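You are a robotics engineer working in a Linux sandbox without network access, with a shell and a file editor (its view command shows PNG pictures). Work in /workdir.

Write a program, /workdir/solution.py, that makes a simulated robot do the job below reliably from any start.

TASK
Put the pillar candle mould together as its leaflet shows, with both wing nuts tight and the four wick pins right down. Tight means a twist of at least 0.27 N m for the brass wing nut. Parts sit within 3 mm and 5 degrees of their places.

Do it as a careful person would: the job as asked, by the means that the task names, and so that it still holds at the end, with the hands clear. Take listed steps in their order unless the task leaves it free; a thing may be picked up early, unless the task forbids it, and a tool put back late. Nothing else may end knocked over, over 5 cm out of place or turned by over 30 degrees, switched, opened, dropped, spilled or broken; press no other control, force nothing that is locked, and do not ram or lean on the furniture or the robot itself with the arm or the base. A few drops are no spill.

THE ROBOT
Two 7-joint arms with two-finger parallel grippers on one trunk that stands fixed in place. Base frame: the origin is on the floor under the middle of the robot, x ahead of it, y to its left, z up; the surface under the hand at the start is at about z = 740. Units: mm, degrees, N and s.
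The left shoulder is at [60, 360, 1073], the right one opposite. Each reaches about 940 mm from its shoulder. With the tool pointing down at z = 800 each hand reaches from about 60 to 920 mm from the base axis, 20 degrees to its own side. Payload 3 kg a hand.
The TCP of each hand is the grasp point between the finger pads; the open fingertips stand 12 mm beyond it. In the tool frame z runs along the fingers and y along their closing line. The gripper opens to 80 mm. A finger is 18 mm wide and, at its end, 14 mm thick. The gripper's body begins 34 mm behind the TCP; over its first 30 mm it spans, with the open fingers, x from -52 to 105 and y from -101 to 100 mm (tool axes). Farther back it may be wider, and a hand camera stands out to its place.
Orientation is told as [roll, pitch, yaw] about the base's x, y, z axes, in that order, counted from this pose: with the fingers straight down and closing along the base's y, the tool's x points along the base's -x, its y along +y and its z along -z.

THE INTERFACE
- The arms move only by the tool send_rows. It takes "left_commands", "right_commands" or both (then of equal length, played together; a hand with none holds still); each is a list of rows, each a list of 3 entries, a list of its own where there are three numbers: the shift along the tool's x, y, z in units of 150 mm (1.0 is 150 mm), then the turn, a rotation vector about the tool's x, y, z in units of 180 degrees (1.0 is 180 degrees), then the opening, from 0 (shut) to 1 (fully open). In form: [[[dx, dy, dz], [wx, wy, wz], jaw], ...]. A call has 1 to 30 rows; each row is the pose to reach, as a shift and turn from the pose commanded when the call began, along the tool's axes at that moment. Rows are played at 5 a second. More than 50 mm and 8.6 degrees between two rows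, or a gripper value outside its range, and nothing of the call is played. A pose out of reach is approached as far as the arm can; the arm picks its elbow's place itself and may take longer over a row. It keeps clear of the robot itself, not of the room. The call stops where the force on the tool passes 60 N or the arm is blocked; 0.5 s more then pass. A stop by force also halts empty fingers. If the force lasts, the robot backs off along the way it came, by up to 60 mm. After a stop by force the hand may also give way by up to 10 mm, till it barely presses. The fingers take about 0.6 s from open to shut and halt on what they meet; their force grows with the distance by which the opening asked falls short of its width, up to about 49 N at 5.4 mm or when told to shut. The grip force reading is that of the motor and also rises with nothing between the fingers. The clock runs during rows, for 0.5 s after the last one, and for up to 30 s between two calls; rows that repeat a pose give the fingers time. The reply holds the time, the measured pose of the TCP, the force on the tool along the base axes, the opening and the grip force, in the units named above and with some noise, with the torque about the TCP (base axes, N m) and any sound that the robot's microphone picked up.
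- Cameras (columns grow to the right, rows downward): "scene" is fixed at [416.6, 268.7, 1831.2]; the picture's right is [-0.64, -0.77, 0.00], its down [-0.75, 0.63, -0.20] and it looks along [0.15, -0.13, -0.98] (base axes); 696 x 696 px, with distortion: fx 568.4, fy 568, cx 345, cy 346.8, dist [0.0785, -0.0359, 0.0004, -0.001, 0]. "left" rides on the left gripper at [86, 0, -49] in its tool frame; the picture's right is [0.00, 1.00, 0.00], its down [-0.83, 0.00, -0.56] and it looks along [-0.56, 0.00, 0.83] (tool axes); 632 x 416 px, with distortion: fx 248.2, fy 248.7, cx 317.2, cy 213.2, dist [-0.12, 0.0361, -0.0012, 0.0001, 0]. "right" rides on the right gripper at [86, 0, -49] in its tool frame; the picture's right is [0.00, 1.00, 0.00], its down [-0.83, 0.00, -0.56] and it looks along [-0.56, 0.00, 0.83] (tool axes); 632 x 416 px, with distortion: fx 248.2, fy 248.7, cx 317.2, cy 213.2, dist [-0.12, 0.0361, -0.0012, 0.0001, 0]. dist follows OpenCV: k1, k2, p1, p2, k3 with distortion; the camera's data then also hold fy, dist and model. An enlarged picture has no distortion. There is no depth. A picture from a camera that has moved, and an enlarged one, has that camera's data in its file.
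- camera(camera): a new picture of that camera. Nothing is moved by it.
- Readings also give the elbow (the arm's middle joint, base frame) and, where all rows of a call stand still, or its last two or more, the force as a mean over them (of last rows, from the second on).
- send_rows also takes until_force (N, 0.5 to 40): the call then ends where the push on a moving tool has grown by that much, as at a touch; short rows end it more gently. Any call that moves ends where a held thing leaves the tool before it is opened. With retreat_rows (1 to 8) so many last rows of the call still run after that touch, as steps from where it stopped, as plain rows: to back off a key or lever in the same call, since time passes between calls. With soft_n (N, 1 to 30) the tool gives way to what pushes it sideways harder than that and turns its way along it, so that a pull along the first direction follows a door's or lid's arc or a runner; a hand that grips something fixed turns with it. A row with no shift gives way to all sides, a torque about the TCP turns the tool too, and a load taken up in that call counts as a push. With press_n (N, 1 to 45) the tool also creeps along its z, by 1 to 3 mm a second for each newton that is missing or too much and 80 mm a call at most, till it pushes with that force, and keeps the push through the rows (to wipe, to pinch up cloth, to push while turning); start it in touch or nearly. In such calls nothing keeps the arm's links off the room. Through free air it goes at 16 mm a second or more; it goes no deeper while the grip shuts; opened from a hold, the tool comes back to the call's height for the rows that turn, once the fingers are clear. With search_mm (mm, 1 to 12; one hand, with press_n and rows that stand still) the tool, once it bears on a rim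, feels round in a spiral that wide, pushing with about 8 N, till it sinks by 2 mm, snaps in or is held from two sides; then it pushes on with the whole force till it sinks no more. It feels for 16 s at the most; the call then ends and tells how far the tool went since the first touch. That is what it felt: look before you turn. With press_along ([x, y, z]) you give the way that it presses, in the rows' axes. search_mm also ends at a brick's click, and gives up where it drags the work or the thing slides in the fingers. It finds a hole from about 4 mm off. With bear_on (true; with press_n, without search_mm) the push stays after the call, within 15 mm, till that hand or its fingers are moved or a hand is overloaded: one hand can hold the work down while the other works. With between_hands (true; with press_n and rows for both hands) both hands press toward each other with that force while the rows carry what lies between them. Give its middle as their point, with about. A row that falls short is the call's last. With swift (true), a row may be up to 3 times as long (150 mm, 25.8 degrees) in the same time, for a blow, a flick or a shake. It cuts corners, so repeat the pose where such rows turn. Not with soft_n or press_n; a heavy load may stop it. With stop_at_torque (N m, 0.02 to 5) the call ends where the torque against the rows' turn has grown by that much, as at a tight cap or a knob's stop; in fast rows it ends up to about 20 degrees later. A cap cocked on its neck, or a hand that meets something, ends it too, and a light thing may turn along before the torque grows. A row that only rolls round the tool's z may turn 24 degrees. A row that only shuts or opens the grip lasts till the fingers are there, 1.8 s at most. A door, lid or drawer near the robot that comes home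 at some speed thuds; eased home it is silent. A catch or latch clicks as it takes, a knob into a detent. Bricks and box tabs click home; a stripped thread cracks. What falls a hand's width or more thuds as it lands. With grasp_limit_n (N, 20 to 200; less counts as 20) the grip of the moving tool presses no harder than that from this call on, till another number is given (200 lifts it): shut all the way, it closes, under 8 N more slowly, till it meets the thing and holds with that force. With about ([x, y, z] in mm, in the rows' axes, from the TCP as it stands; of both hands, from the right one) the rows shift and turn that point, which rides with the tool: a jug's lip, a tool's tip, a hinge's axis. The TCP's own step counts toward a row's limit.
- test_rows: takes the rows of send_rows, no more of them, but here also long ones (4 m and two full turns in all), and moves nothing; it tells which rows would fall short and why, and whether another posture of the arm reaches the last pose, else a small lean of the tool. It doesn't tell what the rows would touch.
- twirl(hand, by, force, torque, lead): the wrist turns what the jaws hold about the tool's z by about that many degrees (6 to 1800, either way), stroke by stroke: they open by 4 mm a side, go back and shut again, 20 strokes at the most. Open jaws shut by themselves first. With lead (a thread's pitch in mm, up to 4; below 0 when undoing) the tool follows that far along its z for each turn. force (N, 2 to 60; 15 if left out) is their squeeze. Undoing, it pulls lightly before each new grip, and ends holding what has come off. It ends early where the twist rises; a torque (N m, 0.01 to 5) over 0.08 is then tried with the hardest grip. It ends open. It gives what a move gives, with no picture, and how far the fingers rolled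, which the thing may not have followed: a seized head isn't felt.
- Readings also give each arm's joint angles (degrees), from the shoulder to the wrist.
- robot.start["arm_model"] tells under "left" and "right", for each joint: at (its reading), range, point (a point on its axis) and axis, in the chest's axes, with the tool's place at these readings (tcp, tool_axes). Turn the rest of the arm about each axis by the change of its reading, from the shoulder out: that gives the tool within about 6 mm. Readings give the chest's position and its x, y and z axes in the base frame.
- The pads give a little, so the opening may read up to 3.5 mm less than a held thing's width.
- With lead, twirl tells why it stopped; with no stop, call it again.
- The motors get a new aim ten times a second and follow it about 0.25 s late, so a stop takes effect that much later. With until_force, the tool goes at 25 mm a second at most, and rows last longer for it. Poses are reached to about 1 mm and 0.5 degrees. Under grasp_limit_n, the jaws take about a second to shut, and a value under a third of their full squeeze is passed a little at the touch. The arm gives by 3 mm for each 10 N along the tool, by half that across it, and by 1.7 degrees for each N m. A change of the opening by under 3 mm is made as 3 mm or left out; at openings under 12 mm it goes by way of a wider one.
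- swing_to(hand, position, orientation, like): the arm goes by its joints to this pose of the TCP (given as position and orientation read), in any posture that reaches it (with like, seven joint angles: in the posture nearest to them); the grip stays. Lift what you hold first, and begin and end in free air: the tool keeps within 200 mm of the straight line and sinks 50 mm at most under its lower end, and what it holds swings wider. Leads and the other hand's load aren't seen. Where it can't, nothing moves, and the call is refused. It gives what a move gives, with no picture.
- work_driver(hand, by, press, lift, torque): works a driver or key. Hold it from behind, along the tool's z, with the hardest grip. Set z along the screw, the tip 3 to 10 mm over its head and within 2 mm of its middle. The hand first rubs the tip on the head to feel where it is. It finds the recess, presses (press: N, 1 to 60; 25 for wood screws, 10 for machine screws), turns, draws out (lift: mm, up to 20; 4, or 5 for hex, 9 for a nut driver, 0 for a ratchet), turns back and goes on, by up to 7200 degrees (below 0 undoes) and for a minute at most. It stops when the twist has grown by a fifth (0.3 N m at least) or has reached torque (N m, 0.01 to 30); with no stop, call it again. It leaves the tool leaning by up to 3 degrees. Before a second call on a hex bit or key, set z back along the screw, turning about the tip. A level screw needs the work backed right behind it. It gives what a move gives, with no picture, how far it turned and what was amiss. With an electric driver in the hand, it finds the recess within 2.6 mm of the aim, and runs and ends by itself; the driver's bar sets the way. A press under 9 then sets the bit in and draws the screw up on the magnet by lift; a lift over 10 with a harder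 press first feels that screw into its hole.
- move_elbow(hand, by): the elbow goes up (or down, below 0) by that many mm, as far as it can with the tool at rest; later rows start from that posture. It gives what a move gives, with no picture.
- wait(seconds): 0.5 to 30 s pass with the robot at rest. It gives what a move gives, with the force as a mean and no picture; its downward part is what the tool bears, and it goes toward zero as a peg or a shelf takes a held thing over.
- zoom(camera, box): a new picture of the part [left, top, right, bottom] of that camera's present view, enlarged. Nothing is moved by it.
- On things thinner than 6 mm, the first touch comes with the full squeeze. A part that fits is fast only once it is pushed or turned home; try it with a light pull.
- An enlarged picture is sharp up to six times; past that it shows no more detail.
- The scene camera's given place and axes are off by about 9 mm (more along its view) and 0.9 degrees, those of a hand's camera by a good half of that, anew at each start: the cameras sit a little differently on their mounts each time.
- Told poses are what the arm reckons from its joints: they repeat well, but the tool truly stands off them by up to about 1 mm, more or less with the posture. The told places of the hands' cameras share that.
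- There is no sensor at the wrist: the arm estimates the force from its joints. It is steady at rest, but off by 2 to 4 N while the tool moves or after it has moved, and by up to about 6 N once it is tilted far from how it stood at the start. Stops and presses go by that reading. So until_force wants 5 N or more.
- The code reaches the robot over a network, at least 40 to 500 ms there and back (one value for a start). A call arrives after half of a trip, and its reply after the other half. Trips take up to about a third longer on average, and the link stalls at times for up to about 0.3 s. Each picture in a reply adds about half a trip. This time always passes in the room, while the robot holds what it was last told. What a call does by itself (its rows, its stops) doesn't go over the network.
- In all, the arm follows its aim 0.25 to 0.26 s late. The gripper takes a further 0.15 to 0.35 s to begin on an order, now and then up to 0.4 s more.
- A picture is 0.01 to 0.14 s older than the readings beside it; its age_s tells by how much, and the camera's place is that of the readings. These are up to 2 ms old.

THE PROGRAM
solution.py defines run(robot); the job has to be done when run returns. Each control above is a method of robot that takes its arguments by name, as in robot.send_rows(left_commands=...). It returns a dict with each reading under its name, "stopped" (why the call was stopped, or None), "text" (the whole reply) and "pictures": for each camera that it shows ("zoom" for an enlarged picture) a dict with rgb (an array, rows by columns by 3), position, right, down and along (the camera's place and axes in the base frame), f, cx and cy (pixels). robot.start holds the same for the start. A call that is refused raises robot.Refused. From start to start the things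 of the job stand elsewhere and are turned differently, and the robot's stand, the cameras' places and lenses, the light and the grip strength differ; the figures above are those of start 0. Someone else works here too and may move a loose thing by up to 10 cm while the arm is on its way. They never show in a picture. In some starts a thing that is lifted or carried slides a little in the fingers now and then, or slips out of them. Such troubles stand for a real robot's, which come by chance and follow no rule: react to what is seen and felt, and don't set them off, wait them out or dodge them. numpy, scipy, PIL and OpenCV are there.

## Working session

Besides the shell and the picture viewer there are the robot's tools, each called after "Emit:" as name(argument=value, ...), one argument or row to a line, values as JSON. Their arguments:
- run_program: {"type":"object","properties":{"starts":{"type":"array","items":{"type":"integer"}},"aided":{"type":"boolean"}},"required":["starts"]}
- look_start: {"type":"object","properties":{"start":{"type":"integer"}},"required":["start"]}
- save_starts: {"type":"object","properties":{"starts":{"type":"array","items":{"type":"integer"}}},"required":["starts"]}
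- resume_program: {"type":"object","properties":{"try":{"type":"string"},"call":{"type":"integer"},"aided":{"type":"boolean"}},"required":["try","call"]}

Start 0 reads:
clock: 0.0
left_position: [648.7, 182.4, 1037.5]
left_orientation: [0.0, 0.0, 0.2]
left_contact_force: [0.0, 0.0, 0.0]
left_torque: [0.0, 0.0, 0.0]
left_opening: 79.9
left_gripper_force: 0.0
left_joint angles: [12.8, 13.2, 4.3, 106.4, -1.1, 60.5, 17.7]
left_elbow: [207.0, 320.0, 1361.9]
right_position: [463.0, -225.1, 1076.2]
right_orientation: [0.0, 0.0, 0.0]
right_contact_force: [0.0, 0.0, 0.0]
right_torque: [0.0, 0.0, 0.0]
right_opening: 79.9
right_gripper_force: 0.0
right_joint angles: [10.7, -21.6, 7.3, 140.4, 3.1, 61.1, 16.0]
right_elbow: [18.1, -357.0, 1397.0]
chest position: [0.1, 0.0, 1073.0]
chest axes: [[1.0, 0.0, 0.0], [0.0, 1.0, 0.0], [0.0, 0.0, 1.0]]
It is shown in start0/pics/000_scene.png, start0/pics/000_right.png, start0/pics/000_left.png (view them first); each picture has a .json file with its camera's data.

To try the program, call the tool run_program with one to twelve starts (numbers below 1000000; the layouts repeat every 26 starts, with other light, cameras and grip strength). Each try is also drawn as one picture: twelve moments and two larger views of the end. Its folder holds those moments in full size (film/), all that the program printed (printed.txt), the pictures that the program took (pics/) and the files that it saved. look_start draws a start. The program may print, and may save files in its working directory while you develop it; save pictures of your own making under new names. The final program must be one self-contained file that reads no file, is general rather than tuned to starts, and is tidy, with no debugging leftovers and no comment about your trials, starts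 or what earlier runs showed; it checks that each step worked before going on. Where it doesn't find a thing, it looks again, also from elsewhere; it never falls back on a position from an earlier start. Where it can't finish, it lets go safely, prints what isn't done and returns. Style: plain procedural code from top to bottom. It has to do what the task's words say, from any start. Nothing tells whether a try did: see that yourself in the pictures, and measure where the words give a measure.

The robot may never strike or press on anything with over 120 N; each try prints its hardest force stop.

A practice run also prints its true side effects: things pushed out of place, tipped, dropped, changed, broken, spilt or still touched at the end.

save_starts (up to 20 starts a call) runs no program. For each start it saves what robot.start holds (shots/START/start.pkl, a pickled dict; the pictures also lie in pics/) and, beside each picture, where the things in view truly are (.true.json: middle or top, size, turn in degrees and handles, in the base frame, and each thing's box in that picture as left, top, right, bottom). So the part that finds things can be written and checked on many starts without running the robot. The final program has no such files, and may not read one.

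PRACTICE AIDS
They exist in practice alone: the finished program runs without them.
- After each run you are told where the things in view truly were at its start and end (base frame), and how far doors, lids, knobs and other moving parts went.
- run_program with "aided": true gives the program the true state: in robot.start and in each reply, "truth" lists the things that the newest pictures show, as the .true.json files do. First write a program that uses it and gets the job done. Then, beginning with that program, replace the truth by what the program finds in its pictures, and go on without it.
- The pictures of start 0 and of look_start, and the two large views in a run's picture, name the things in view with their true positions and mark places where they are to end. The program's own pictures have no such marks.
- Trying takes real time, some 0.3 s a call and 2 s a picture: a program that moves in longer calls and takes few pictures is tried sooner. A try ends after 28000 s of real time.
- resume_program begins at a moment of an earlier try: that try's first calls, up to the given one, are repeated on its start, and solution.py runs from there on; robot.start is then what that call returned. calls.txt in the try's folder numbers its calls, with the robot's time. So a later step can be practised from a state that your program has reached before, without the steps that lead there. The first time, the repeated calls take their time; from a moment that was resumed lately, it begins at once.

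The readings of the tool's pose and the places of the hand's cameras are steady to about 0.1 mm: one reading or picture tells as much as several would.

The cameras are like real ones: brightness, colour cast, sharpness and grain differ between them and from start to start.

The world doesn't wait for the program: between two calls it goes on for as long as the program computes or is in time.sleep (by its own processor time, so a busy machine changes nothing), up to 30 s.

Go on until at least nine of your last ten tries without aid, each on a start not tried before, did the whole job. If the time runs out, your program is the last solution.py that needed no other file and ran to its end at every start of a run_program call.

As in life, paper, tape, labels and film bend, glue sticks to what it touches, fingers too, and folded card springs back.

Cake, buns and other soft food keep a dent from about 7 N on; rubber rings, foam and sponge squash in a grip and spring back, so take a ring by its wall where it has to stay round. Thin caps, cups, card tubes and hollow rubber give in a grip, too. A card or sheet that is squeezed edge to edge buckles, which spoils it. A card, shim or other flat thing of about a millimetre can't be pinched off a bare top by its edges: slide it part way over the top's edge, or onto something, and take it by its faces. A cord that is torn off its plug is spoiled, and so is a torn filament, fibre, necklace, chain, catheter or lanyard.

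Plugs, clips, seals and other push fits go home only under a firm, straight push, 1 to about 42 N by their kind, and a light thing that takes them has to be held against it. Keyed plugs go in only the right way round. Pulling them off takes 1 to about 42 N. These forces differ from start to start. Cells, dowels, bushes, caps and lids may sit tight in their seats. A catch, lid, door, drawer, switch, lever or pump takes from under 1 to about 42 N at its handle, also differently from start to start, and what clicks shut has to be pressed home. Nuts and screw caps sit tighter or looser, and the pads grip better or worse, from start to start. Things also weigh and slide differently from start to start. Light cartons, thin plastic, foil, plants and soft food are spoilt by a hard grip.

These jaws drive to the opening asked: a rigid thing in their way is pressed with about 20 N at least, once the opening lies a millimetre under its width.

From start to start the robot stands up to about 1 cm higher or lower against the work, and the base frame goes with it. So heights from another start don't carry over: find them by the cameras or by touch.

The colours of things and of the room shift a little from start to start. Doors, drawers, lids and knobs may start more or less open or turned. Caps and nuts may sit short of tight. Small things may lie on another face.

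```bash
cd /workdir; ls -laR . | head -50; cat start0/pics/*.json; nproc; free -g; python3 -c "import cv2,scipy,numpy;print(cv2.__version__,scipy.__version__,numpy.__version__)"
```

```text
.:
total 16
drwxr-xr-x  4 agent agent 4096 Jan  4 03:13 .
drwxr-xr-x 22 root  root  4096 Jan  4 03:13 ..
drwxr-xr-x  2 agent agent 4096 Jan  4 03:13 pics
drwxr-xr-x  3 agent agent 4096 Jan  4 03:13 start0

./pics:
total 8
drwxr-xr-x 2 agent agent 4096 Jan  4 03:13 .
drwxr-xr-x 4 agent agent 4096 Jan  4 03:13 ..

./start0:
total 12
drwxr-xr-x 3 agent agent 4096 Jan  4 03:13 .
drwxr-xr-x 4 agent agent 4096 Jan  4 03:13 ..
drwxr-xr-x 2 agent agent 4096 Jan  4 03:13 pics

./start0/pics:
total 1380
drwxr-xr-x 2 agent agent   4096 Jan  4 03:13 .
drwxr-xr-x 3 agent agent   4096 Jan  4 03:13 ..
-rw-r--r-- 1 agent agent    269 Jan  1  1970 000_left.json
-rw-r--r-- 1 agent agent 392650 Jan  1  1970 000_left.png
-rw-r--r-- 1 agent agent    270 Jan  1  1970 000_right.json
-rw-r--r-- 1 agent agent 380159 Jan  1  1970 000_right.png
-rw-r--r-- 1 agent agent    273 Jan  1  1970 000_scene.json
-rw-r--r-- 1 agent agent 615805 Jan  1  1970 000_scene.png
{"position": [563.7, 181.4, 1087.6], "right": [-0.0046, 1.0, 0.001], "down": [0.8266, 0.0032, 0.5628], "along": [0.5628, 0.0034, -0.8266], "f": 248.2, "cx": 317.2, "cy": 213.2, "fy": 248.7, "dist": [-0.12, 0.0361, -0.0012, 0.0001, 0], "model": "radial", "age_s": 0.039}{"position": [376.9, -225.2, 1124.7], "right": [-0.002, 1.0, 0.0007], "down": [0.8265, 0.0013, 0.5629], "along": [0.5629, 0.0017, -0.8265], "f": 248.2, "cx": 317.2, "cy": 213.2, "fy": 248.7, "dist": [-0.12, 0.0361, -0.0012, 0.0001, 0], "model": "radial", "age_s": 0.023}{"position": [416.6, 268.7, 1831.2], "right": [-0.644, -0.765, 0.0], "down": [-0.7496, 0.6311, -0.1995], "along": [0.1526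, -0.1285, -0.9799], "f": 568.4, "cx": 345.0, "cy": 346.8, "fy": 568.0, "dist": [0.0785, -0.0359, 0.0004, -0.001, 0], "model": "radial", "age_s": 0.034}2
               total        used        free      shared  buff/cache   available
Mem:               3           0           3           0           0           3
Swap:              0           0           0
4.12.0 1.16.1 2.3.5
```

View /workdir/start0/pics/000_scene.png

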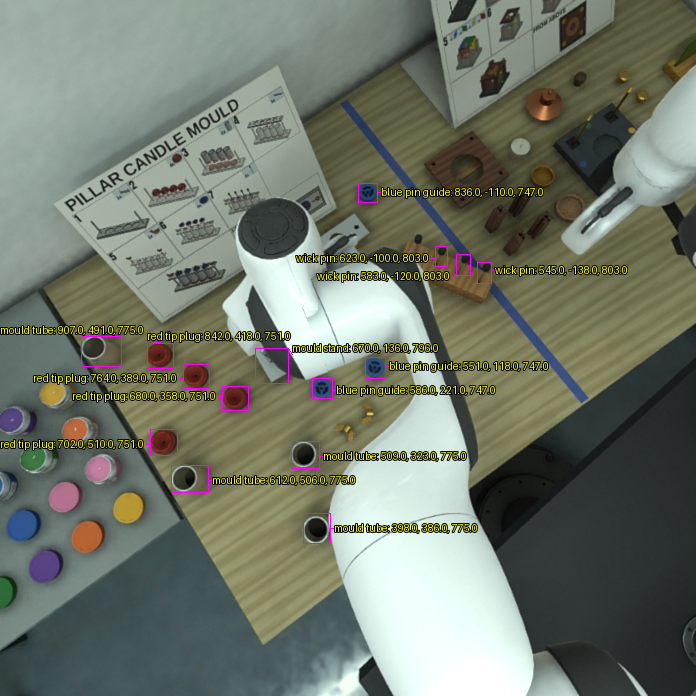

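View /workdir/start0/pics/000_right.png

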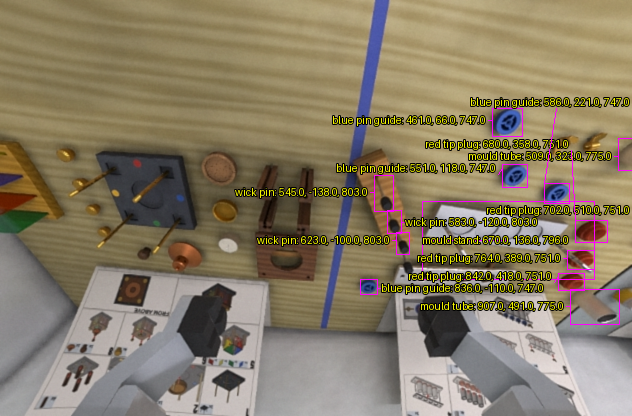

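View /workdir/start0/pics/000_left.png

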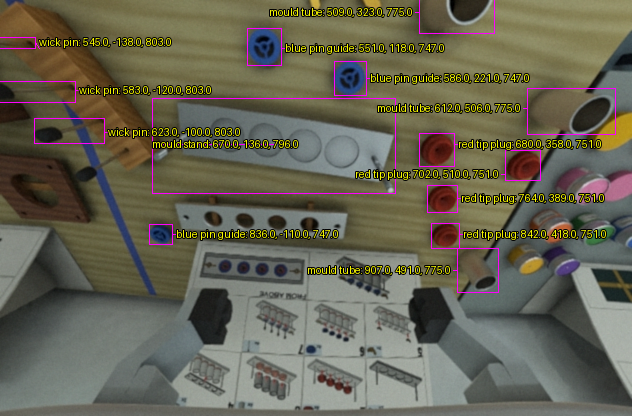

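Emit:
save_starts(
  starts=[0,1,2,3,4,5,6,7,8,9,10,11,12],
)

```text
shots/0: start.pkl, pics/000_scene.true.json, pics/000_right.true.json, pics/000_left.true.json
shots/1: start.pkl, pics/000_scene.true.json, pics/000_right.true.json, pics/000_left.true.json
shots/2: start.pkl, pics/000_scene.true.json, pics/000_right.true.json, pics/000_left.true.json
shots/3: start.pkl, pics/000_scene.true.json, pics/000_right.true.json, pics/000_left.true.json
shots/4: start.pkl, pics/000_scene.true.json, pics/000_right.true.json, pics/000_left.true.json
shots/5: start.pkl, pics/000_scene.true.json, pics/000_right.true.json, pics/000_left.true.json
shots/6: start.pkl, pics/000_scene.true.json, pics/000_right.true.json, pics/000_left.true.json
shots/7: start.pkl, pics/000_scene.true.json, pics/000_right.true.json, pics/000_left.true.json
shots/8: start.pkl, pics/000_scene.true.json, pics/000_right.true.json, pics/000_left.true.json
shots/9: start.pkl, pics/000_scene.true.json, pics/000_right.true.json, pics/000_left.true.json
shots/10: start.pkl, pics/000_scene.true.json, pics/000_right.true.json, pics/000_left.true.json
shots/11: start.pkl, pics/000_scene.true.json, pics/000_right.true.json, pics/000_left.true.json
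shots/12: start.pkl, pics/000_scene.true.json, pics/000_right.true.json, pics/000_left.true.json
```

Emit:
look_start(
  start=1,
)

```text
clock: 0.0
left_position: [544.3, 125.7, 1056.5]
left_orientation: [0.0, 0.0, 0.0]
left_contact_force: [0.0, 0.0, 0.0]
left_torque: [0.0, 0.0, 0.0]
left_opening: 80.1
left_gripper_force: 0.1
left_joint angles: [19.8, -0.8, 6.0, 121.7, 0.1, 59.1, 25.8]
left_elbow: [130.1, 326.1, 1390.1]
right_position: [499.7, -230.5, 1051.3]
right_orientation: [0.0, 0.1, -0.1]
right_contact_force: [0.0, 0.0, 0.0]
right_torque: [0.0, 0.0, 0.0]
right_opening: 80.1
right_gripper_force: 0.1
right_joint angles: [9.4, -14.0, 6.7, 137.1, 2.0, 56.9, 14.9]
right_elbow: [61.1, -350.1, 1399.0]
chest position: [-0.1, 0.1, 1073.0]
chest axes: [[1.0, 0.0, 0.0], [0.0, 1.0, 0.0], [0.0, 0.0, 1.0]]
pictures: runs/002_start1/pics/000_scene.png, runs/002_start1/pics/000_right.png, runs/002_start1/pics/000_left.png
```

```bash
cd /workdir; cat shots/0/pics/000_scene.true.json; echo; cat shots/0/pics/000_left.true.json; echo; python3 -c "
import pickle
s=pickle.load(open('shots/0/start.pkl','rb'))
for k,v in s.items():
    if k=='pictures':
        for c,p in v.items(): print(c,{a:(b if a!='rgb' else b.shape) for a,b in p.items()})
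    else: print(k,v)
"
```

```text
{"time_s": 0.0, "things": [{"name": "mould stand", "centre": [670.0, 136.0, 796.0], "size": [296.0, 74.0, 113.0], "yaw": -99.0, "tilt": 0, "foot_top_z": [740.0, 853.0], "box": [255, 348, 288, 383]}, {"name": "red tip plug", "centre": [702.0, 510.0, 751.0], "size": [46.0, 46.0, 22.0], "yaw": -131.0, "tilt": 0, "foot_top_z": [740.0, 762.0], "box": [150, 429, 177, 455]}, {"name": "mould tube", "centre": [612.0, 506.0, 775.0], "size": [44.0, 42.0, 70.0], "yaw": 60.0, "tilt": 0, "foot_top_z": [740.0, 810.0], "box": [171, 465, 208, 492]}, {"name": "blue pin guide", "centre": [836.0, -110.0, 747.0], "size": [38.0, 36.0, 15.0], "yaw": 60.0, "tilt": 0, "foot_top_z": [740.0, 755.0], "box": [358, 183, 377, 202]}, {"name": "wick pin", "centre": [545.0, -138.0, 803.0], "size": [14.0, 14.0, 116.0], "yaw": -65.0, "tilt": 1, "foot_top_z": [745.0, 861.0], "box": [477, 262, 491, 283]}, {"name": "red tip plug", "centre": [764.0, 389.0, 751.0], "size": [46.0, 46.0, 22.0], "yaw": 11.0, "tilt": 0, "foot_top_z": [740.0, 762.0], "box": [183, 364, 209, 388]}, {"name": "mould tube", "centre": [509.0, 323.0, 775.0], "size": [44.0, 42.0, 70.0], "yaw": 128.0, "tilt": 0, "foot_top_z": [740.0, 810.0], "box": [291, 441, 319, 468]}, {"name": "blue pin guide", "centre": [551.0, 118.0, 747.0], "size": [38.0, 36.0, 15.0], "yaw": 159.0, "tilt": 0, "foot_top_z": [740.0, 755.0], "box": [365, 357, 385, 378]}, {"name": "wick pin", "centre": [583.0, -120.0, 803.0], "size": [14.0, 14.0, 116.0], "yaw": -65.0, "tilt": 1, "foot_top_z": [745.0, 861.0], "box": [456, 254, 470, 275]}, {"name": "red tip plug", "centre": [680.0, 358.0, 751.0], "size": [46.0, 46.0, 22.0], "yaw": 70.0, "tilt": 0, "foot_top_z": [740.0, 762.0], "box": [222, 386, 248, 410]}, {"name": "mould tube", "centre":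 [398.0, 386.0, 775.0], "size": [44.0, 42.0, 70.0], "yaw": -179.0, "tilt": 0, "foot_top_z": [740.0, 810.0], "box": [303, 513, 330, 543]}, {"name": "blue pin guide", "centre": [461.0, 66.0, 747.0], "size": [38.0, 36.0, 15.0], "yaw": -54.0, "tilt": 0, "foot_top_z": [740.0, 755.0]}, {"name": "wick pin", "centre": [623.0, -100.0, 803.0], "size": [14.0, 14.0, 116.0], "yaw": -65.0, "tilt": 1, "foot_top_z": [745.0, 861.0], "box": [435, 246, 447, 266]}, {"name": "red tip plug", "centre": [842.0, 418.0, 751.0], "size": [46.0, 46.0, 22.0], "yaw": -108.0, "tilt": 0, "foot_top_z": [740.0, 762.0], "box": [147, 343, 173, 368]}, {"name": "mould tube", "centre": [907.0, 491.0, 775.0], "size": [44.0, 42.0, 70.0], "yaw": 88.0, "tilt": 0, "foot_top_z": [740.0, 810.0], "box": [81, 336, 121, 366]}, {"name": "blue pin guide", "centre": [586.0, 221.0, 747.0], "size": [38.0, 36.0, 15.0], "yaw": 168.0, "tilt": 0, "foot_top_z": [740.0, 755.0], "box": [312, 378, 332, 398]}]}
{"time_s": 0.0, "things": [{"name": "mould stand", "centre": [670.0, 136.0, 796.0], "size": [296.0, 74.0, 113.0], "yaw": -99.0, "tilt": 0, "foot_top_z": [740.0, 853.0], "box": [152, 98, 395, 193]}, {"name": "red tip plug", "centre": [702.0, 510.0, 751.0], "size": [46.0, 46.0, 22.0], "yaw": -131.0, "tilt": 0, "foot_top_z": [740.0, 762.0], "box": [505, 150, 540, 180]}, {"name": "mould tube", "centre": [612.0, 506.0, 775.0], "size": [44.0, 42.0, 70.0], "yaw": 60.0, "tilt": 0, "foot_top_z": [740.0, 810.0], "box": [527, 88, 615, 134]}, {"name": "blue pin guide", "centre": [836.0, -110.0, 747.0], "size": [38.0, 36.0, 15.0], "yaw": 60.0, "tilt": 0, "foot_top_z": [740.0, 755.0], "box": [149, 224, 172, 244]}, {"name": "wick pin", "centre": [545.0, -138.0, 803.0], "size": [14.0, 14.0, 116.0], "yaw": -65.0, "tilt": 1, "foot_top_z": [745.0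, 861.0], "box": [-21, 37, 35, 48]}, {"name": "red tip plug", "centre": [764.0, 389.0, 751.0], "size": [46.0, 46.0, 22.0], "yaw": 11.0, "tilt": 0, "foot_top_z": [740.0, 762.0], "box": [427, 185, 457, 212]}, {"name": "mould tube", "centre": [509.0, 323.0, 775.0], "size": [44.0, 42.0, 70.0], "yaw": 128.0, "tilt": 0, "foot_top_z": [740.0, 810.0], "box": [419, -4, 494, 33]}, {"name": "blue pin guide", "centre": [551.0, 118.0, 747.0], "size": [38.0, 36.0, 15.0], "yaw": 159.0, "tilt": 0, "foot_top_z": [740.0, 755.0], "box": [247, 28, 281, 65]}, {"name": "wick pin", "centre": [583.0, -120.0, 803.0], "size": [14.0, 14.0, 116.0], "yaw": -65.0, "tilt": 1, "foot_top_z": [745.0, 861.0], "box": [-15, 81, 75, 102]}, {"name": "red tip plug", "centre": [680.0, 358.0, 751.0], "size": [46.0, 46.0, 22.0], "yaw": 70.0, "tilt": 0, "foot_top_z": [740.0, 762.0], "box": [419, 133, 454, 166]}, {"name": "mould tube", "centre": [398.0, 386.0, 775.0], "size": [44.0, 42.0, 70.0], "yaw": -179.0, "tilt": 0, "foot_top_z": [740.0, 810.0]}, {"name": "blue pin guide", "centre": [461.0, 66.0, 747.0], "size": [38.0, 36.0, 15.0], "yaw": -54.0, "tilt": 0, "foot_top_z": [740.0, 755.0]}, {"name": "wick pin", "centre": [623.0, -100.0, 803.0], "size": [14.0, 14.0, 116.0], "yaw": -65.0, "tilt": 1, "foot_top_z": [745.0, 861.0], "box": [34, 118, 104, 143]}, {"name": "red tip plug", "centre": [842.0, 418.0, 751.0], "size": [46.0, 46.0, 22.0], "yaw": -108.0, "tilt": 0, "foot_top_z": [740.0, 762.0], "box": [431, 223, 459, 248]}, {"name": "mould tube", "centre": [907.0, 491.0, 775.0], "size": [44.0, 42.0, 70.0], "yaw": 88.0, "tilt": 0, "foot_top_z": [740.0, 810.0], "box": [457, 248, 498, 292]}, {"name": "blue pin guide", "centre": [586.0, 221.0, 747.0], "size": [38.0, 36.0, 15.0], "yaw": 168.0, "tilt": 0, "foot_top_z":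 [740.0, 755.0], "box": [334, 61, 366, 95]}]}
stopped None
text clock: 0.0
left_position: [648.7, 182.4, 1037.5]
left_orientation: [0.0, 0.0, 0.2]
left_contact_force: [0.0, 0.0, 0.0]
left_torque: [0.0, 0.0, 0.0]
left_opening: 79.9
left_gripper_force: 0.0
left_joint angles: [12.8, 13.2, 4.3, 106.4, -1.1, 60.5, 17.7]
left_elbow: [207.0, 320.0, 1361.9]
right_position: [463.0, -225.1, 1076.2]
right_orientation: [0.0, 0.0, 0.0]
right_contact_force: [0.0, 0.0, 0.0]
right_torque: [0.0, 0.0, 0.0]
right_opening: 79.9
right_gripper_force: 0.0
right_joint angles: [10.7, -21.6, 7.3, 140.4, 3.1, 61.1, 16.0]
right_elbow: [18.1, -357.0, 1397.0]
chest position: [0.1, 0.0, 1073.0]
chest axes: [[1.0, 0.0, 0.0], [0.0, 1.0, 0.0], [0.0, 0.0, 1.0]]
clock 0.0
left_position [648.7, 182.4, 1037.5]
left_orientation [0.0, 0.0, 0.2]
left_contact_force [0.0, 0.0, 0.0]
left_torque [0.0, 0.0, 0.0]
left_opening 79.9
left_gripper_force 0.0
left_joint angles [12.8, 13.2, 4.3, 106.4, -1.1, 60.5, 17.7]
left_elbow [207.0, 320.0, 1361.9]
right_position [463.0, -225.1, 1076.2]
right_orientation [0.0, 0.0, 0.0]
right_contact_force [0.0, 0.0, 0.0]
right_torque [0.0, 0.0, 0.0]
right_opening 79.9
right_gripper_force 0.0
right_joint angles [10.7, -21.6, 7.3, 140.4, 3.1, 61.1, 16.0]
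right_elbow [18.1, -357.0, 1397.0]
chest position [0.1, 0.0, 1073.0]
chest axes [[1.0, 0.0, 0.0], [0.0, 1.0, 0.0], [0.0, 0.0, 1.0]]
scene {'position': array([ 416.6,  268.7, 1831.2]), 'right': array([-0.644, -0.765,  0.   ]), 'down': array([-0.7496,  0.6311, -0.1995]), 'along': array([ 0.1526, -0.1285, -0.9799]), 'f': 568.4, 'cx': 345.0, 'cy': 346.8, 'fy': 568.0, 'dist': array([ 0.0785, -0.0359,  0.0004, -0.001 ,  0.    ]), 'model': 'radial', 'age_s': 0.034, 'rgb': (696, 696, 3)}
right {'position': array([ 376.9, -225.2, 1124.7]), 'right': array([-2.e-03,  1.e+00,  7.e-04]), 'down': array([0.8265, 0.0013, 0.5629]), 'along': array([ 0.5629,  0.0017, -0.8265]), 'f': 248.2, 'cx': 317.2, 'cy': 213.2, 'fy': 248.7, 'dist': array([-1.20e-01,  3.61e-02, -1.20e-03,  1.00e-04,  0.00e+00]), 'model': 'radial', 'age_s': 0.023, 'rgb': (416, 632, 3)}
left {'position': array([ 563.7,  181.4, 1087.6]), 'right': array([-0.0046,  1.    ,  0.001 ]), 'down': array([0.8266, 0.0032, 0.5628]), 'along': array([ 0.5628,  0.0034, -0.8266]), 'f': 248.2, 'cx': 317.2, 'cy': 213.2, 'fy': 248.7, 'dist': array([-1.20e-01,  3.61e-02, -1.20e-03,  1.00e-04,  0.00e+00]), 'model': 'radial', 'age_s': 0.039, 'rgb': (416, 632, 3)}
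arm_model {'left': {'at': [12.8, 13.17, 4.31, 106.36, -1.14, 60.53, 17.71], 'range': [[-164.0, 164.0], [-99.0, 99.0], [-164.0, 164.0], [6.0, 174.0], [-164.0, 164.0], [-33.0, 179.0], [-209.0, 119.0]], 'point': [[60.0, 360.0, 0.0], [60.0, 360.0, 0.0], [130.2, 344.0, 307.7], [206.9, 320.3, 288.9], [564.8, 208.8, 171.7], [564.8, 208.8, 171.7], [648.7, 182.3, 64.7]], 'axis': [[0.0, 0.0, -1.0], [0.2216, 0.9751, 0.0], [-0.2222, 0.0505, -0.9737], [0.2923, 0.9562, -0.0171], [-0.8299, 0.2625, 0.4923], [0.3016, 0.9534, 0.0002], [0.0003, -0.0003, 1.0]], 'slides': [False, False, False, False, False, False, False], 'tcp': [648.7, 182.3, -35.3], 'tool_axes': [[-1.0, -0.0028, 0.0003], [-0.0028, 1.0, 0.0003], [-0.0003, 0.0003, -1.0]]}, 'right': {'at': [10.73, -21.63, 7.28, 140.44, 3.05, 61.1, 16.01], 'range': [[-164.0, 164.0], [-99.0, 99.0], [-164.0, 164.0], [6.0, 174.0], [-164.0, 164.0], [-33.0, 179.0], [-209.0, 119.0]], 'point': [[60.0, -360.0, 0.0], [60.0, -360.0, 0.0], [-54.5, -381.7, 293.7], [18.3, -357.2, 323.9], [378.5, -249.3, 210.3], [378.5, -249.3, 210.3], [463.0, -225.0, 103.2]], 'axis': [[0.0, 0.0, 1.0], [-0.1862, 0.9825, 0.0], [-0.3622, -0.0686, 0.9296], [-0.3004, 0.9527, -0.0467], [0.8412, 0.2416, -0.4837], [-0.2761, 0.9611, -0.0001], [-0.0004, -0.0002, -1.0]], 'slides': [False, False, False, False, False, False, False], 'tcp': [463.0, -225.0, 3.2], 'tool_axes': [[-1.0, -0.0002, 0.0004], [-0.0002, 1.0, -0.0002], [-0.0004, -0.0002, -1.0]]}}
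```

View /workdir/runs/002_start1/pics/000_scene.png

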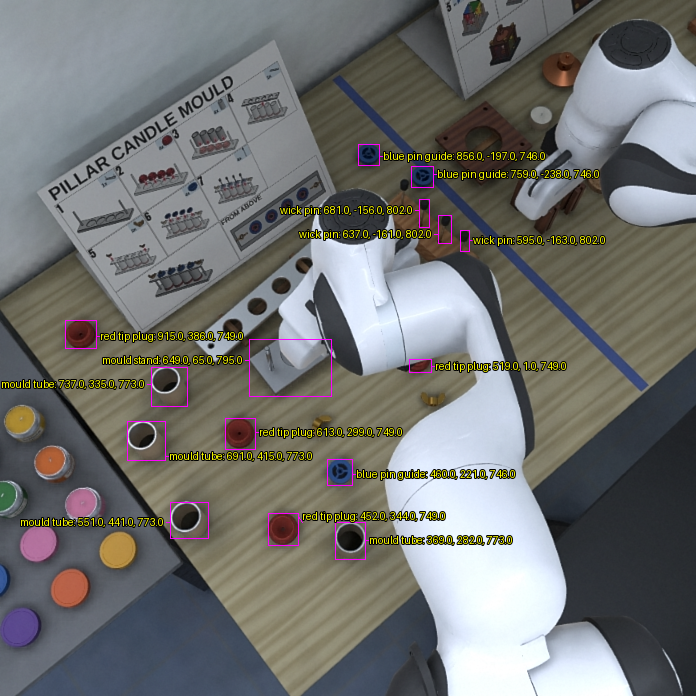

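```bash
mkdir -p /workdir/dev; cd /workdir; cat > solution.py <<'EOF'
import numpy as np
from PIL import Image
def run(robot):
    r = robot.swing_to(hand="left", position=[250,600,1100], orientation=[0,0,0])
    print(r["text"])
    r = robot.swing_to(hand="right", position=[300,-550,1100], orientation=[0,0,0])
    print(r["text"])
    r = robot.camera(camera="scene")
    print(r["text"])
    for box in [[40,50,350,360],[60,130,200,270],[130,90,270,230],[190,60,330,200],[100,200,240,340],[190,160,330,300],[200,200,440,440],[230,280,350,400],[300,370,416,486],[390,210,506,326],[130,330,246,446],[280,430,396,546]]:
        r = robot.zoom(camera="scene", box=box)
        p=r["pictures"]["zoom"]
        print({a:(b if a!='rgb' else b.shape) for a,b in p.items()})
    print(r["text"])
EOF
```

```text
(no output)
```

Emit:
run_program(
  starts=[0],
  aided=true,
)

```text
start 0: the program ran to its end; ended at 9 s after 15 calls; force stops 0; side effects: none; picture: runs/003_start0/film.png
truly, at the start (base frame, mm): mould stand middle [670.0, 136.0, 796.0], turned -99.0 degrees; red tip plug middle [702.0, 510.0, 751.0], turned -131.0 degrees; mould tube middle [612.0, 506.0, 775.0], turned 60.0 degrees; blue pin guide middle [836.0, -110.0, 747.0], turned 60.0 degrees; wick pin middle [545.0, -138.0, 803.0], turned -65.0 degrees; red tip plug middle [764.0, 389.0, 751.0], turned 11.0 degrees; mould tube middle [509.0, 323.0, 775.0], turned 128.0 degrees; blue pin guide middle [551.0, 118.0, 747.0], turned 159.0 degrees; wick pin middle [583.0, -120.0, 803.0], turned -65.0 degrees; red tip plug middle [680.0, 358.0, 751.0], turned 70.0 degrees; mould tube middle [398.0, 386.0, 775.0], turned -179.0 degrees; blue pin guide middle [461.0, 66.0, 747.0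], turned -54.0 degrees; wick pin middle [623.0, -100.0, 803.0], turned -65.0 degrees; red tip plug middle [842.0, 418.0, 751.0], turned -108.0 degrees; mould tube middle [907.0, 491.0, 775.0], turned 88.0 degrees; blue pin guide middle [586.0, 221.0, 747.0], turned 168.0 degrees
truly, at the end (base frame, mm): mould stand middle [670.0, 136.0, 796.0], turned -99.0 degrees; red tip plug middle [702.0, 510.0, 751.0], turned -131.0 degrees; mould tube middle [612.0, 506.0, 775.0], turned 60.0 degrees; blue pin guide middle [836.0, -110.0, 747.0], turned 60.0 degrees; wick pin middle [545.0, -138.0, 803.0], turned -65.0 degrees; red tip plug middle [764.0, 389.0, 751.0], turned 11.0 degrees; mould tube middle [509.0, 323.0, 775.0], turned 128.0 degrees; blue pin guide middle [551.0, 118.0, 747.0], turned 159.0 degrees; wick pin middle [583.0, -120.0, 803.0], turned -65.0 degrees; red tip plug middle [680.0, 358.0, 751.0], turned 70.0 degrees; mould tube middle [398.0, 386.0, 775.0], turned -179.0 degrees; blue pin guide middle [461.0, 66.0, 747.0], turned -54.0 degrees; wick pin middle [623.0, -100.0, 803.0], turned -65.0 degrees; red tip plug middle [842.0, 418.0, 751.0], turned -108.0 degrees; mould tube middle [907.0, 491.0, 775.0], turned 88.0 degrees; blue pin guide middle [586.0, 221.0, 747.0], turned 168.0 degrees
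': array([-0.7496,  0.6311, -0.1995]), 'along': array([ 0.1526, -0.1285, -0.9799]), 'f': 2860.8, 'cx': 1067.2, 'cy': 1275.4, 'age_s': 0.021, 'rgb': (696, 696, 3)}
{'position': array([ 416.6,  268.7, 1831.2]), 'right': array([-0.644, -0.765,  0.   ]), 'down': array([-0.7496,  0.6311, -0.1995]), 'along': array([ 0.1526, -0.1285, -0.9799]), 'f': 2852.6, 'cx': 769.4, 'cy': 1421.1, 'age_s': 0.038, 'rgb': (696, 696, 3)}
{'position': array([ 416.6,  268.7, 1831.2]), 'right': array([-0.644, -0.765,  0.   ]), 'down': array([-0.7496,  0.6311, -0.1995]), 'along': array([ 0.1526, -0.1285, -0.9799]), 'f': 2844.5, 'cx': 1213.0, 'cy': 729.6, 'age_s': 0.018, 'rgb': (696, 696, 3)}
{'position': array([ 416.6,  268.7, 1831.2]), 'right': array([-0.644, -0.765,  0.   ]), 'down': array([-0.7496,  0.6311, -0.1995]), 'along': array([ 0.1526, -0.1285, -0.9799]), 'f': 2842.9, 'cx': 770.0, 'cy': 928.3, 'age_s': 0.025, 'rgb': (696, 696, 3)}
{'position': array([ 416.6,  268.7, 1831.2]), 'right': array([-0.644, -0.765,  0.   ]), 'down': array([-0.7496,  0.6311, -0.1995]), 'along': array([ 0.1526, -0.1285, -0.9799]), 'f': 1653.8, 'cx': 419.7, 'cy': 425.3, 'age_s': 0.019, 'rgb': (696, 696, 3)}
{'position': array([ 416.6,  268.7, 1831.2]), 'right': array([-0.644, -0.765,  0.   ]), 'down': array([-0.7496,  0.6311, -0.1995]), 'along': array([ 0.1526, -0.1285, -0.9799]), 'f': 3296.7, 'cx': 665.6, 'cy': 387.4, 'age_s': 0.035, 'rgb': (696, 696, 3)}
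{'position': array([ 416.6,  268.7, 1831.2]), 'right': array([-0.644, -0.765,  0.   ]), 'down': array([-0.7496,  0.6311, -0.1995]), 'along': array([ 0.1526, -0.1285, -0.9799]), 'f': 3413.8, 'cx': 269.9, 'cy': -137.9, 'age_s': 0.046, 'rgb': (696, 696, 3)}
{'position': array([ 416.6,  268.7, 1831.2]), 'right': array([-0.644, -0.765,  0.   ]), 'down': array([-0.7496,  0.6311, -0.1995]), 'along': array([ 0.1526, -0.1285, -0.9799]), 'f': 3423.2, 'cx': -269.2, 'cy': 820.8, 'age_s': 0.043, 'rgb': (696, 696, 3)}
{'position': array([ 416.6,  268.7, 1831.2]), 'right': array([-0.644, -0.765,  0.   ]), 'down': array([-0.7496,  0.6311, -0.1995]), 'along': array([ 0.1526, -0.1285, -0.9799]), 'f': 3423.2, 'cx': 1284.6, 'cy': 100.9, 'age_s': 0.023, 'rgb': (696, 696, 3)}
{'position': array([ 416.6,  268.7, 1831.2]), 'right': array([-0.644, -0.765,  0.   ]), 'down': array([-0.7496,  0.6311, -0.1995]), 'along': array([ 0.1526, -0.1285, -0.9799]), 'f': 3420.8, 'cx': 389.6, 'cy': -496.2, 'age_s': 0.04, 'rgb': (696, 696, 3)}
6.02 times; it has an f, cx and cy of its own
```

```bash
cd /workdir; ls runs/003_start0 runs/003_start0/*/; head -50 runs/003_start0/printed.txt; cat runs/003_start0/calls.txt
```

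```text
runs/003_start0:
calls.txt
film
film.png
pics
printed.txt
solution.py

runs/003_start0/film/:
00_0s.png
01_0s.png
02_0s.png
03_5s.png
04_5s.png
05_5s.png
06_5s.png
07_5s.png
08_5s.png
09_9s.png
10_9s.png
11_9s.png

runs/003_start0/pics/:
000_left.json
000_left.png
000_right.json
000_right.png
000_scene.json
000_scene.png
003_scene.json
003_scene.png
004_zoom.json
004_zoom.png
005_zoom.json
005_zoom.png
006_zoom.json
006_zoom.png
007_zoom.json
007_zoom.png
008_zoom.json
008_zoom.png
009_zoom.json
009_zoom.png
010_zoom.json
010_zoom.png
011_zoom.json
011_zoom.png
012_zoom.json
012_zoom.png
013_zoom.json
013_zoom.png
014_zoom.json
014_zoom.png
015_zoom.json
015_zoom.png
clock: 2.6
left_position: [249.0, 600.0, 1100.0]
left_orientation: [0.1, 0.0, 0.1]
left_contact_force: [0.7, -0.4, 0.6]
left_torque: [-0.02, -0.13, -0.22]
left_opening: 79.9
left_gripper_force: 0.1
left_joint angles: [-37.9, -47.6, -11.7, 154.9, -9.1, 72.3, -43.0]
left_elbow: [-91.1, 263.0, 1345.8]
right_position: [462.9, -225.0, 1076.2]
right_orientation: [0.0, 0.0, 0.0]
right_contact_force: [-0.8, -0.2, -1.2]
right_torque: [-0.07, -0.07, 0.01]
right_opening: 79.9
right_gripper_force: 0.0
right_joint angles: [10.7, -21.6, 7.3, 140.4, 3.1, 61.1, 16.0]
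right_elbow: [18.1, -357.0, 1397.0]
chest position: [-0.0, 0.0, 1073.0]
chest axes: [[1.0, 0.0002, 0.0], [-0.0002, 1.0, 0.0], [0.0, 0.0, 1.0]]
clock: 4.5
left_position: [249.7, 600.1, 1100.0]
left_orientation: [0.1, -0.1, -0.1]
left_contact_force: [-0.9, -0.9, 0.8]
left_torque: [0.2, -0.33, -0.21]
left_opening: 79.9
left_gripper_force: 0.1
left_joint angles: [-38.0, -47.5, -11.6, 154.8, -8.9, 72.2, -43.3]
left_elbow: [-91.1, 263.0, 1345.8]
right_position: [299.7, -550.3, 1100.4]
right_orientation: [0.2, 0.0, -0.1]
right_contact_force: [0.6, 0.2, -0.4]
right_torque: [-0.22, 0.21, 0.11]
right_opening: 79.9
right_gripper_force: 0.0
right_joint angles: [-10.6, -50.6, -23.2, 154.1, -18.2, 74.9, -20.9]
right_elbow: [-138.9, -356.0, 1331.9]
chest position: [-0.0, 0.0, 1073.0]
chest axes: [[1.0, -0.0002, 0.0], [0.0002, 1.0, 0.0], [0.0, 0.0, 1.0]]
taken
{'position': array([ 416.6,  268.7, 1831.2]), 'right': array([-0.644, -0.765,  0.   ]), 'down': array([-0.7496,  0.6311, -0.1995]), 'along': array([ 0.1526, -0.1285, -0.9799]), 'f': 1296.5, 'cx': 683.0, 'cy': 665.7, 'age_s': 0.021, 'rgb': (696, 696, 3)}
{'position': array([ 416.6,  268.7, 1831.2]), 'right': array([-0.644, -0.765,  0.   ]), 'down': array([-0.7496,  0.6311, -0.1995]), 'along': array([ 0.1526, -0.1285, -0.9799]), 'f': 2859.1, 'cx': 1410.2, 'cy': 1075.7, 'age_s': 0.037, 'rgb': (696, 696, 3)}
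{'position': array([ 416.6,  268.7, 1831.2]), 'right': array([-0.644, -0.765,  0.   ]), 'down': array([-0.7496,  0.6311, -0.1995]), 'along': array([ 0.1526, -0.1285, -0.9799]), 'f': 2860.8, 'cx': 1067.2, 'cy': 1275.4, 'age_s': 0.021, 'rgb': (696, 696, 3)}
{'position': array([ 416.6,  268.7, 1831.2]), 'right': array([-0.644, -0.765,  0.   ]), 'down': array([-0.7496,  0.6311, -0.1995]), 'along': array([ 0.1526, -0.1285, -0.9799]), 'f': 2852.6, 'cx': 769.4, 'cy': 1421.1, 'age_s': 0.038, 'rgb': (696, 696, 3)}
{'position': array([ 416.6,  268.7, 1831.2]), 'right': array([-0.644, -0.765,  0.   ]), 'down': array([-0.7496,  0.6311, -0.1995]), 'along': array([ 0.1526, -0.1285, -0.9799]), 'f': 2844.5, 'cx': 1213.0, 'cy': 729.6, 'age_s': 0.018, 'rgb': (696, 696, 3)}
{'position': array([ 416.6,  268.7, 1831.2]), 'right': array([-0.644, -0.765,  0.   ]), 'down': array([-0.7496,  0.6311, -0.1995]), 'along': array([ 0.1526, -0.1285, -0.9799]), 'f': 2842.9, 'cx': 770.0, 'cy': 928.3, 'age_s': 0.025, 'rgb': (696, 696, 3)}
{'position': array([ 416.6,  268.7, 1831.2]), 'right': array([-0.644, -0.765,  0.   ]), 'down': array([-0.7496,  0.6311, -0.1995]), 'along': array([ 0.1526, -0.1285, -0.9799]), 'f': 1653.8, 'cx': 419.7, 'cy': 425.3, 'age_s': 0.019, 'rgb': (696, 696, 3)}
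{'position': array([ 416.6,  268.7, 1831.2]), 'right': array([-0.644, -0.765,  0.   ]), 'down': array([-0.7496,  0.6311, -0.1995]), 'along': array([ 0.1526, -0.1285, -0.9799]), 'f': 3296.7, 'cx': 665.6, 'cy': 387.4, 'age_s': 0.035, 'rgb': (696, 696, 3)}
{'position': array([ 416.6,  268.7, 1831.2]), 'right': array([-0.644, -0.765,  0.   ]), 'down': array([-0.7496,  0.6311, -0.1995]), 'along': array([ 0.1526, -0.1285, -0.9799]), 'f': 3413.8, 'cx': 269.9, 'cy': -137.9, 'age_s': 0.046, 'rgb': (696, 696, 3)}
{'position': array([ 416.6,  268.7, 1831.2]), 'right': array([-0.644, -0.765,  0.   ]), 'down': array([-0.7496,  0.6311, -0.1995]), 'along': array([ 0.1526, -0.1285, -0.9799]), 'f': 3423.2, 'cx': -269.2, 'cy': 820.8, 'age_s': 0.043, 'rgb': (696, 696, 3)}
{'position': array([ 416.6,  268.7, 1831.2]), 'right': array([-0.644, -0.765,  0.   ]), 'down': array([-0.7496,  0.6311, -0.1995]), 'along': array([ 0.1526, -0.1285, -0.9799]), 'f': 3423.2, 'cx': 1284.6, 'cy': 100.9, 'age_s': 0.023, 'rgb': (696, 696, 3)}
1 2.6 s swing_to
2 4.5 s swing_to
3 4.8 s camera
4 5.2 s zoom
5 5.5 s zoom
6 5.8 s zoom
7 6.2 s zoom
8 6.6 s zoom
9 6.9 s zoom
10 7.3 s zoom
11 7.6 s zoom
12 8.0 s zoom
13 8.4 s zoom
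14 8.8 s zoom
15 9.1 s zoom
```

View /workdir/runs/003_start0/pics/003_scene.png

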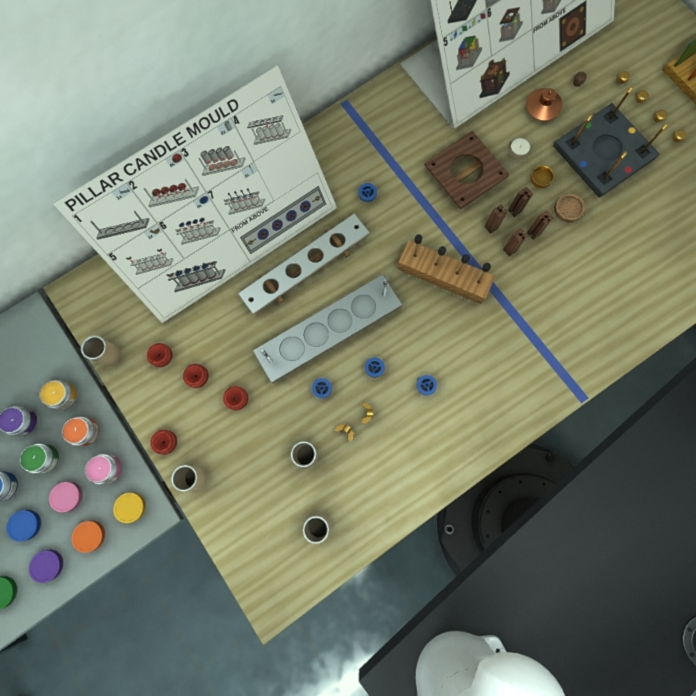

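View /workdir/runs/003_start0/pics/004_zoom.png

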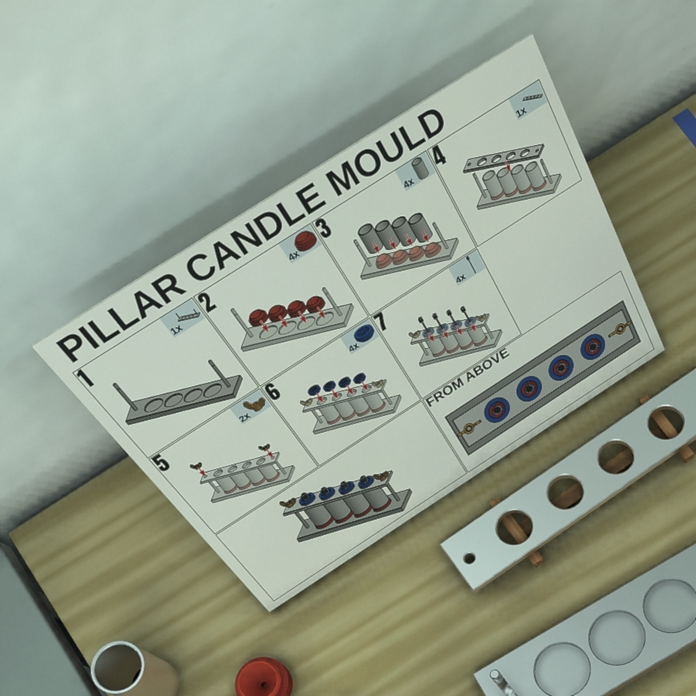

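View /workdir/runs/003_start0/pics/005_zoom.png

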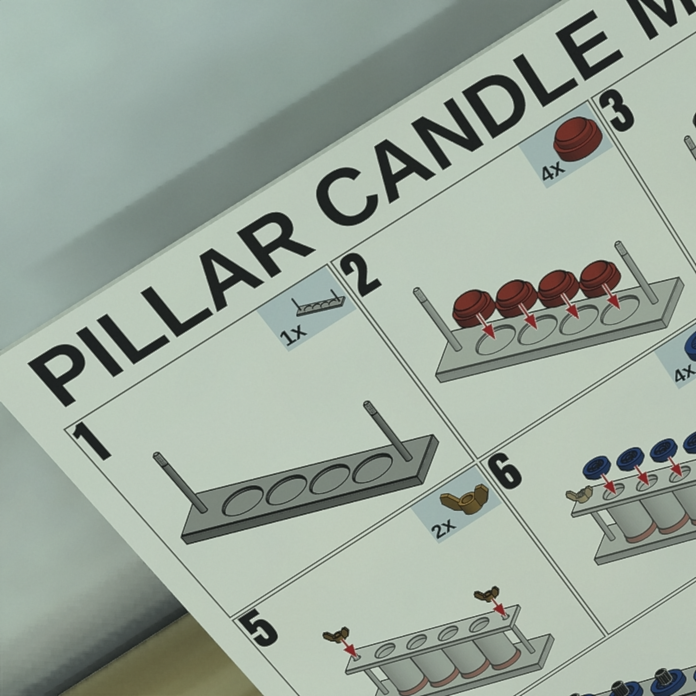

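View /workdir/runs/003_start0/pics/007_zoom.png

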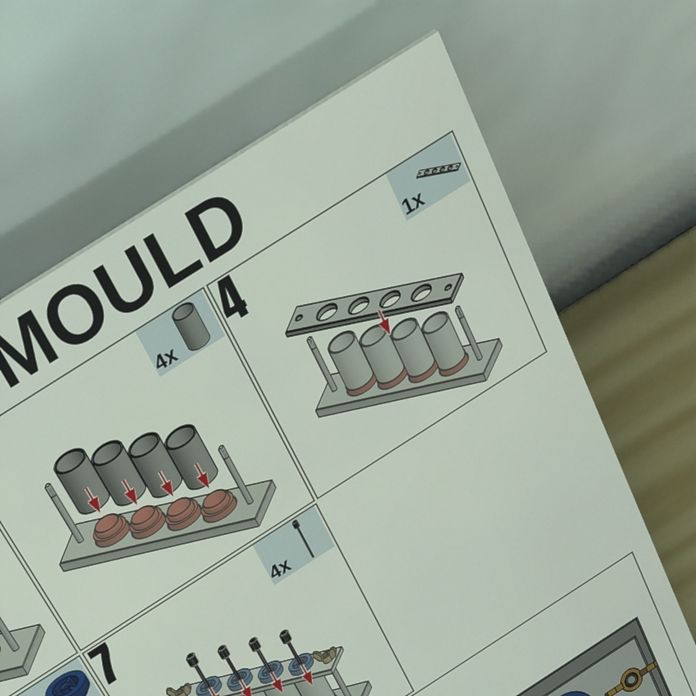

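View /workdir/runs/003_start0/pics/008_zoom.png

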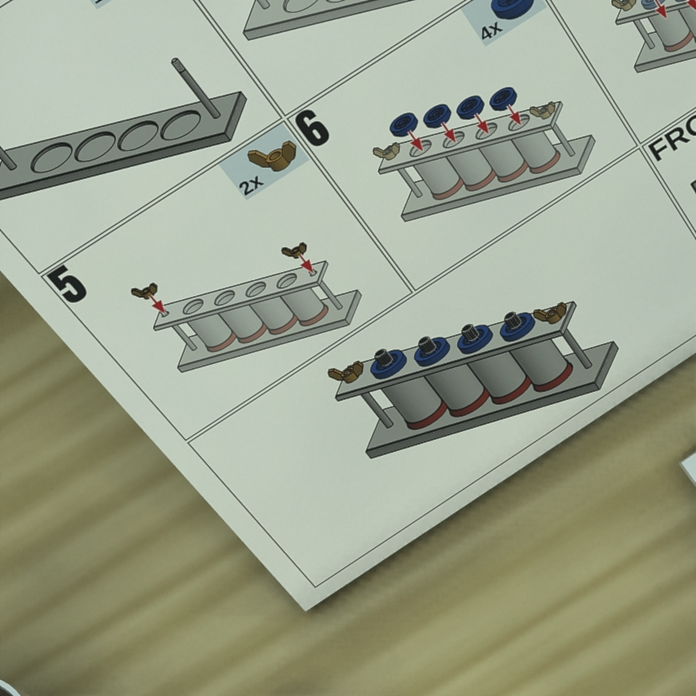

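View /workdir/runs/003_start0/pics/009_zoom.png

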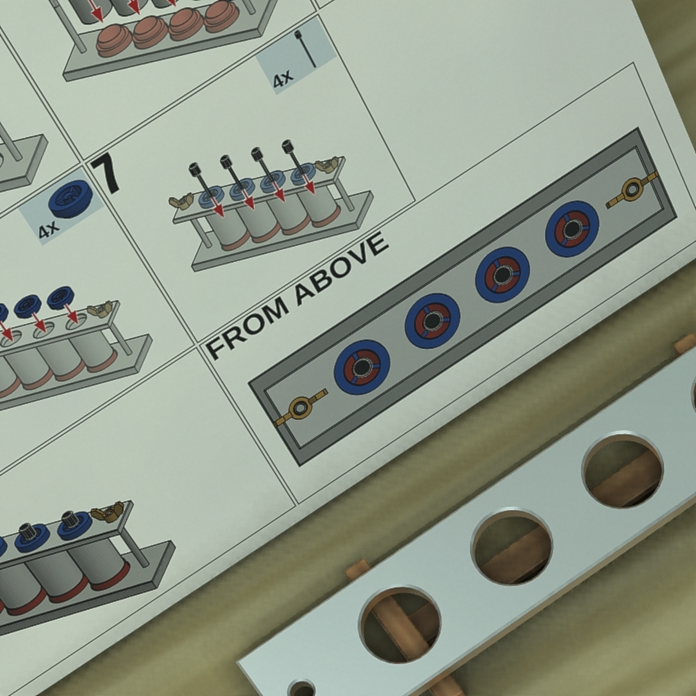

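View /workdir/runs/003_start0/pics/010_zoom.png

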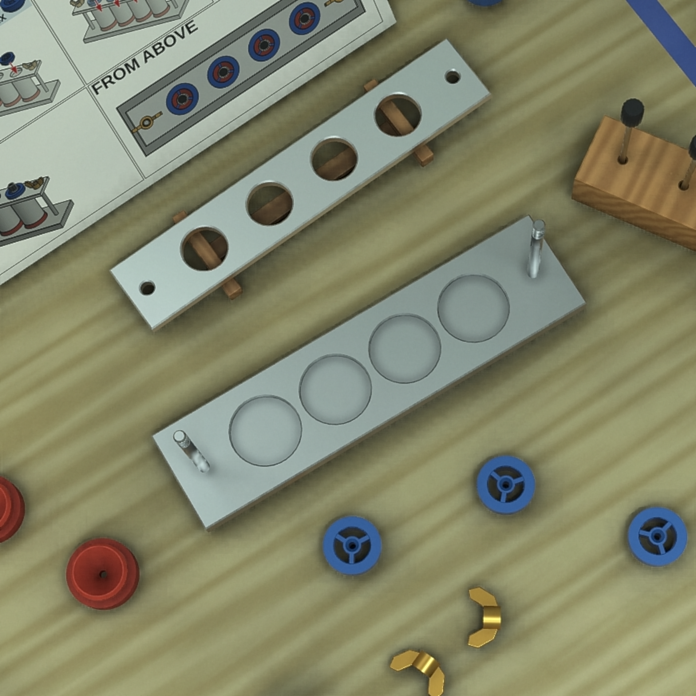

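```bash
cd /workdir; python3 -c "
from PIL import Image
ims=[Image.open(f'runs/003_start0/pics/0{i}_zoom.png') for i in (11,12,13,14)]
W=Image.new('RGB',(1392,1392))
for i,m in enumerate(ims): W.paste(m,((i%2)*696,(i//2)*696))
W.save('dev/m.png')
"
```

```text
(no output)
```

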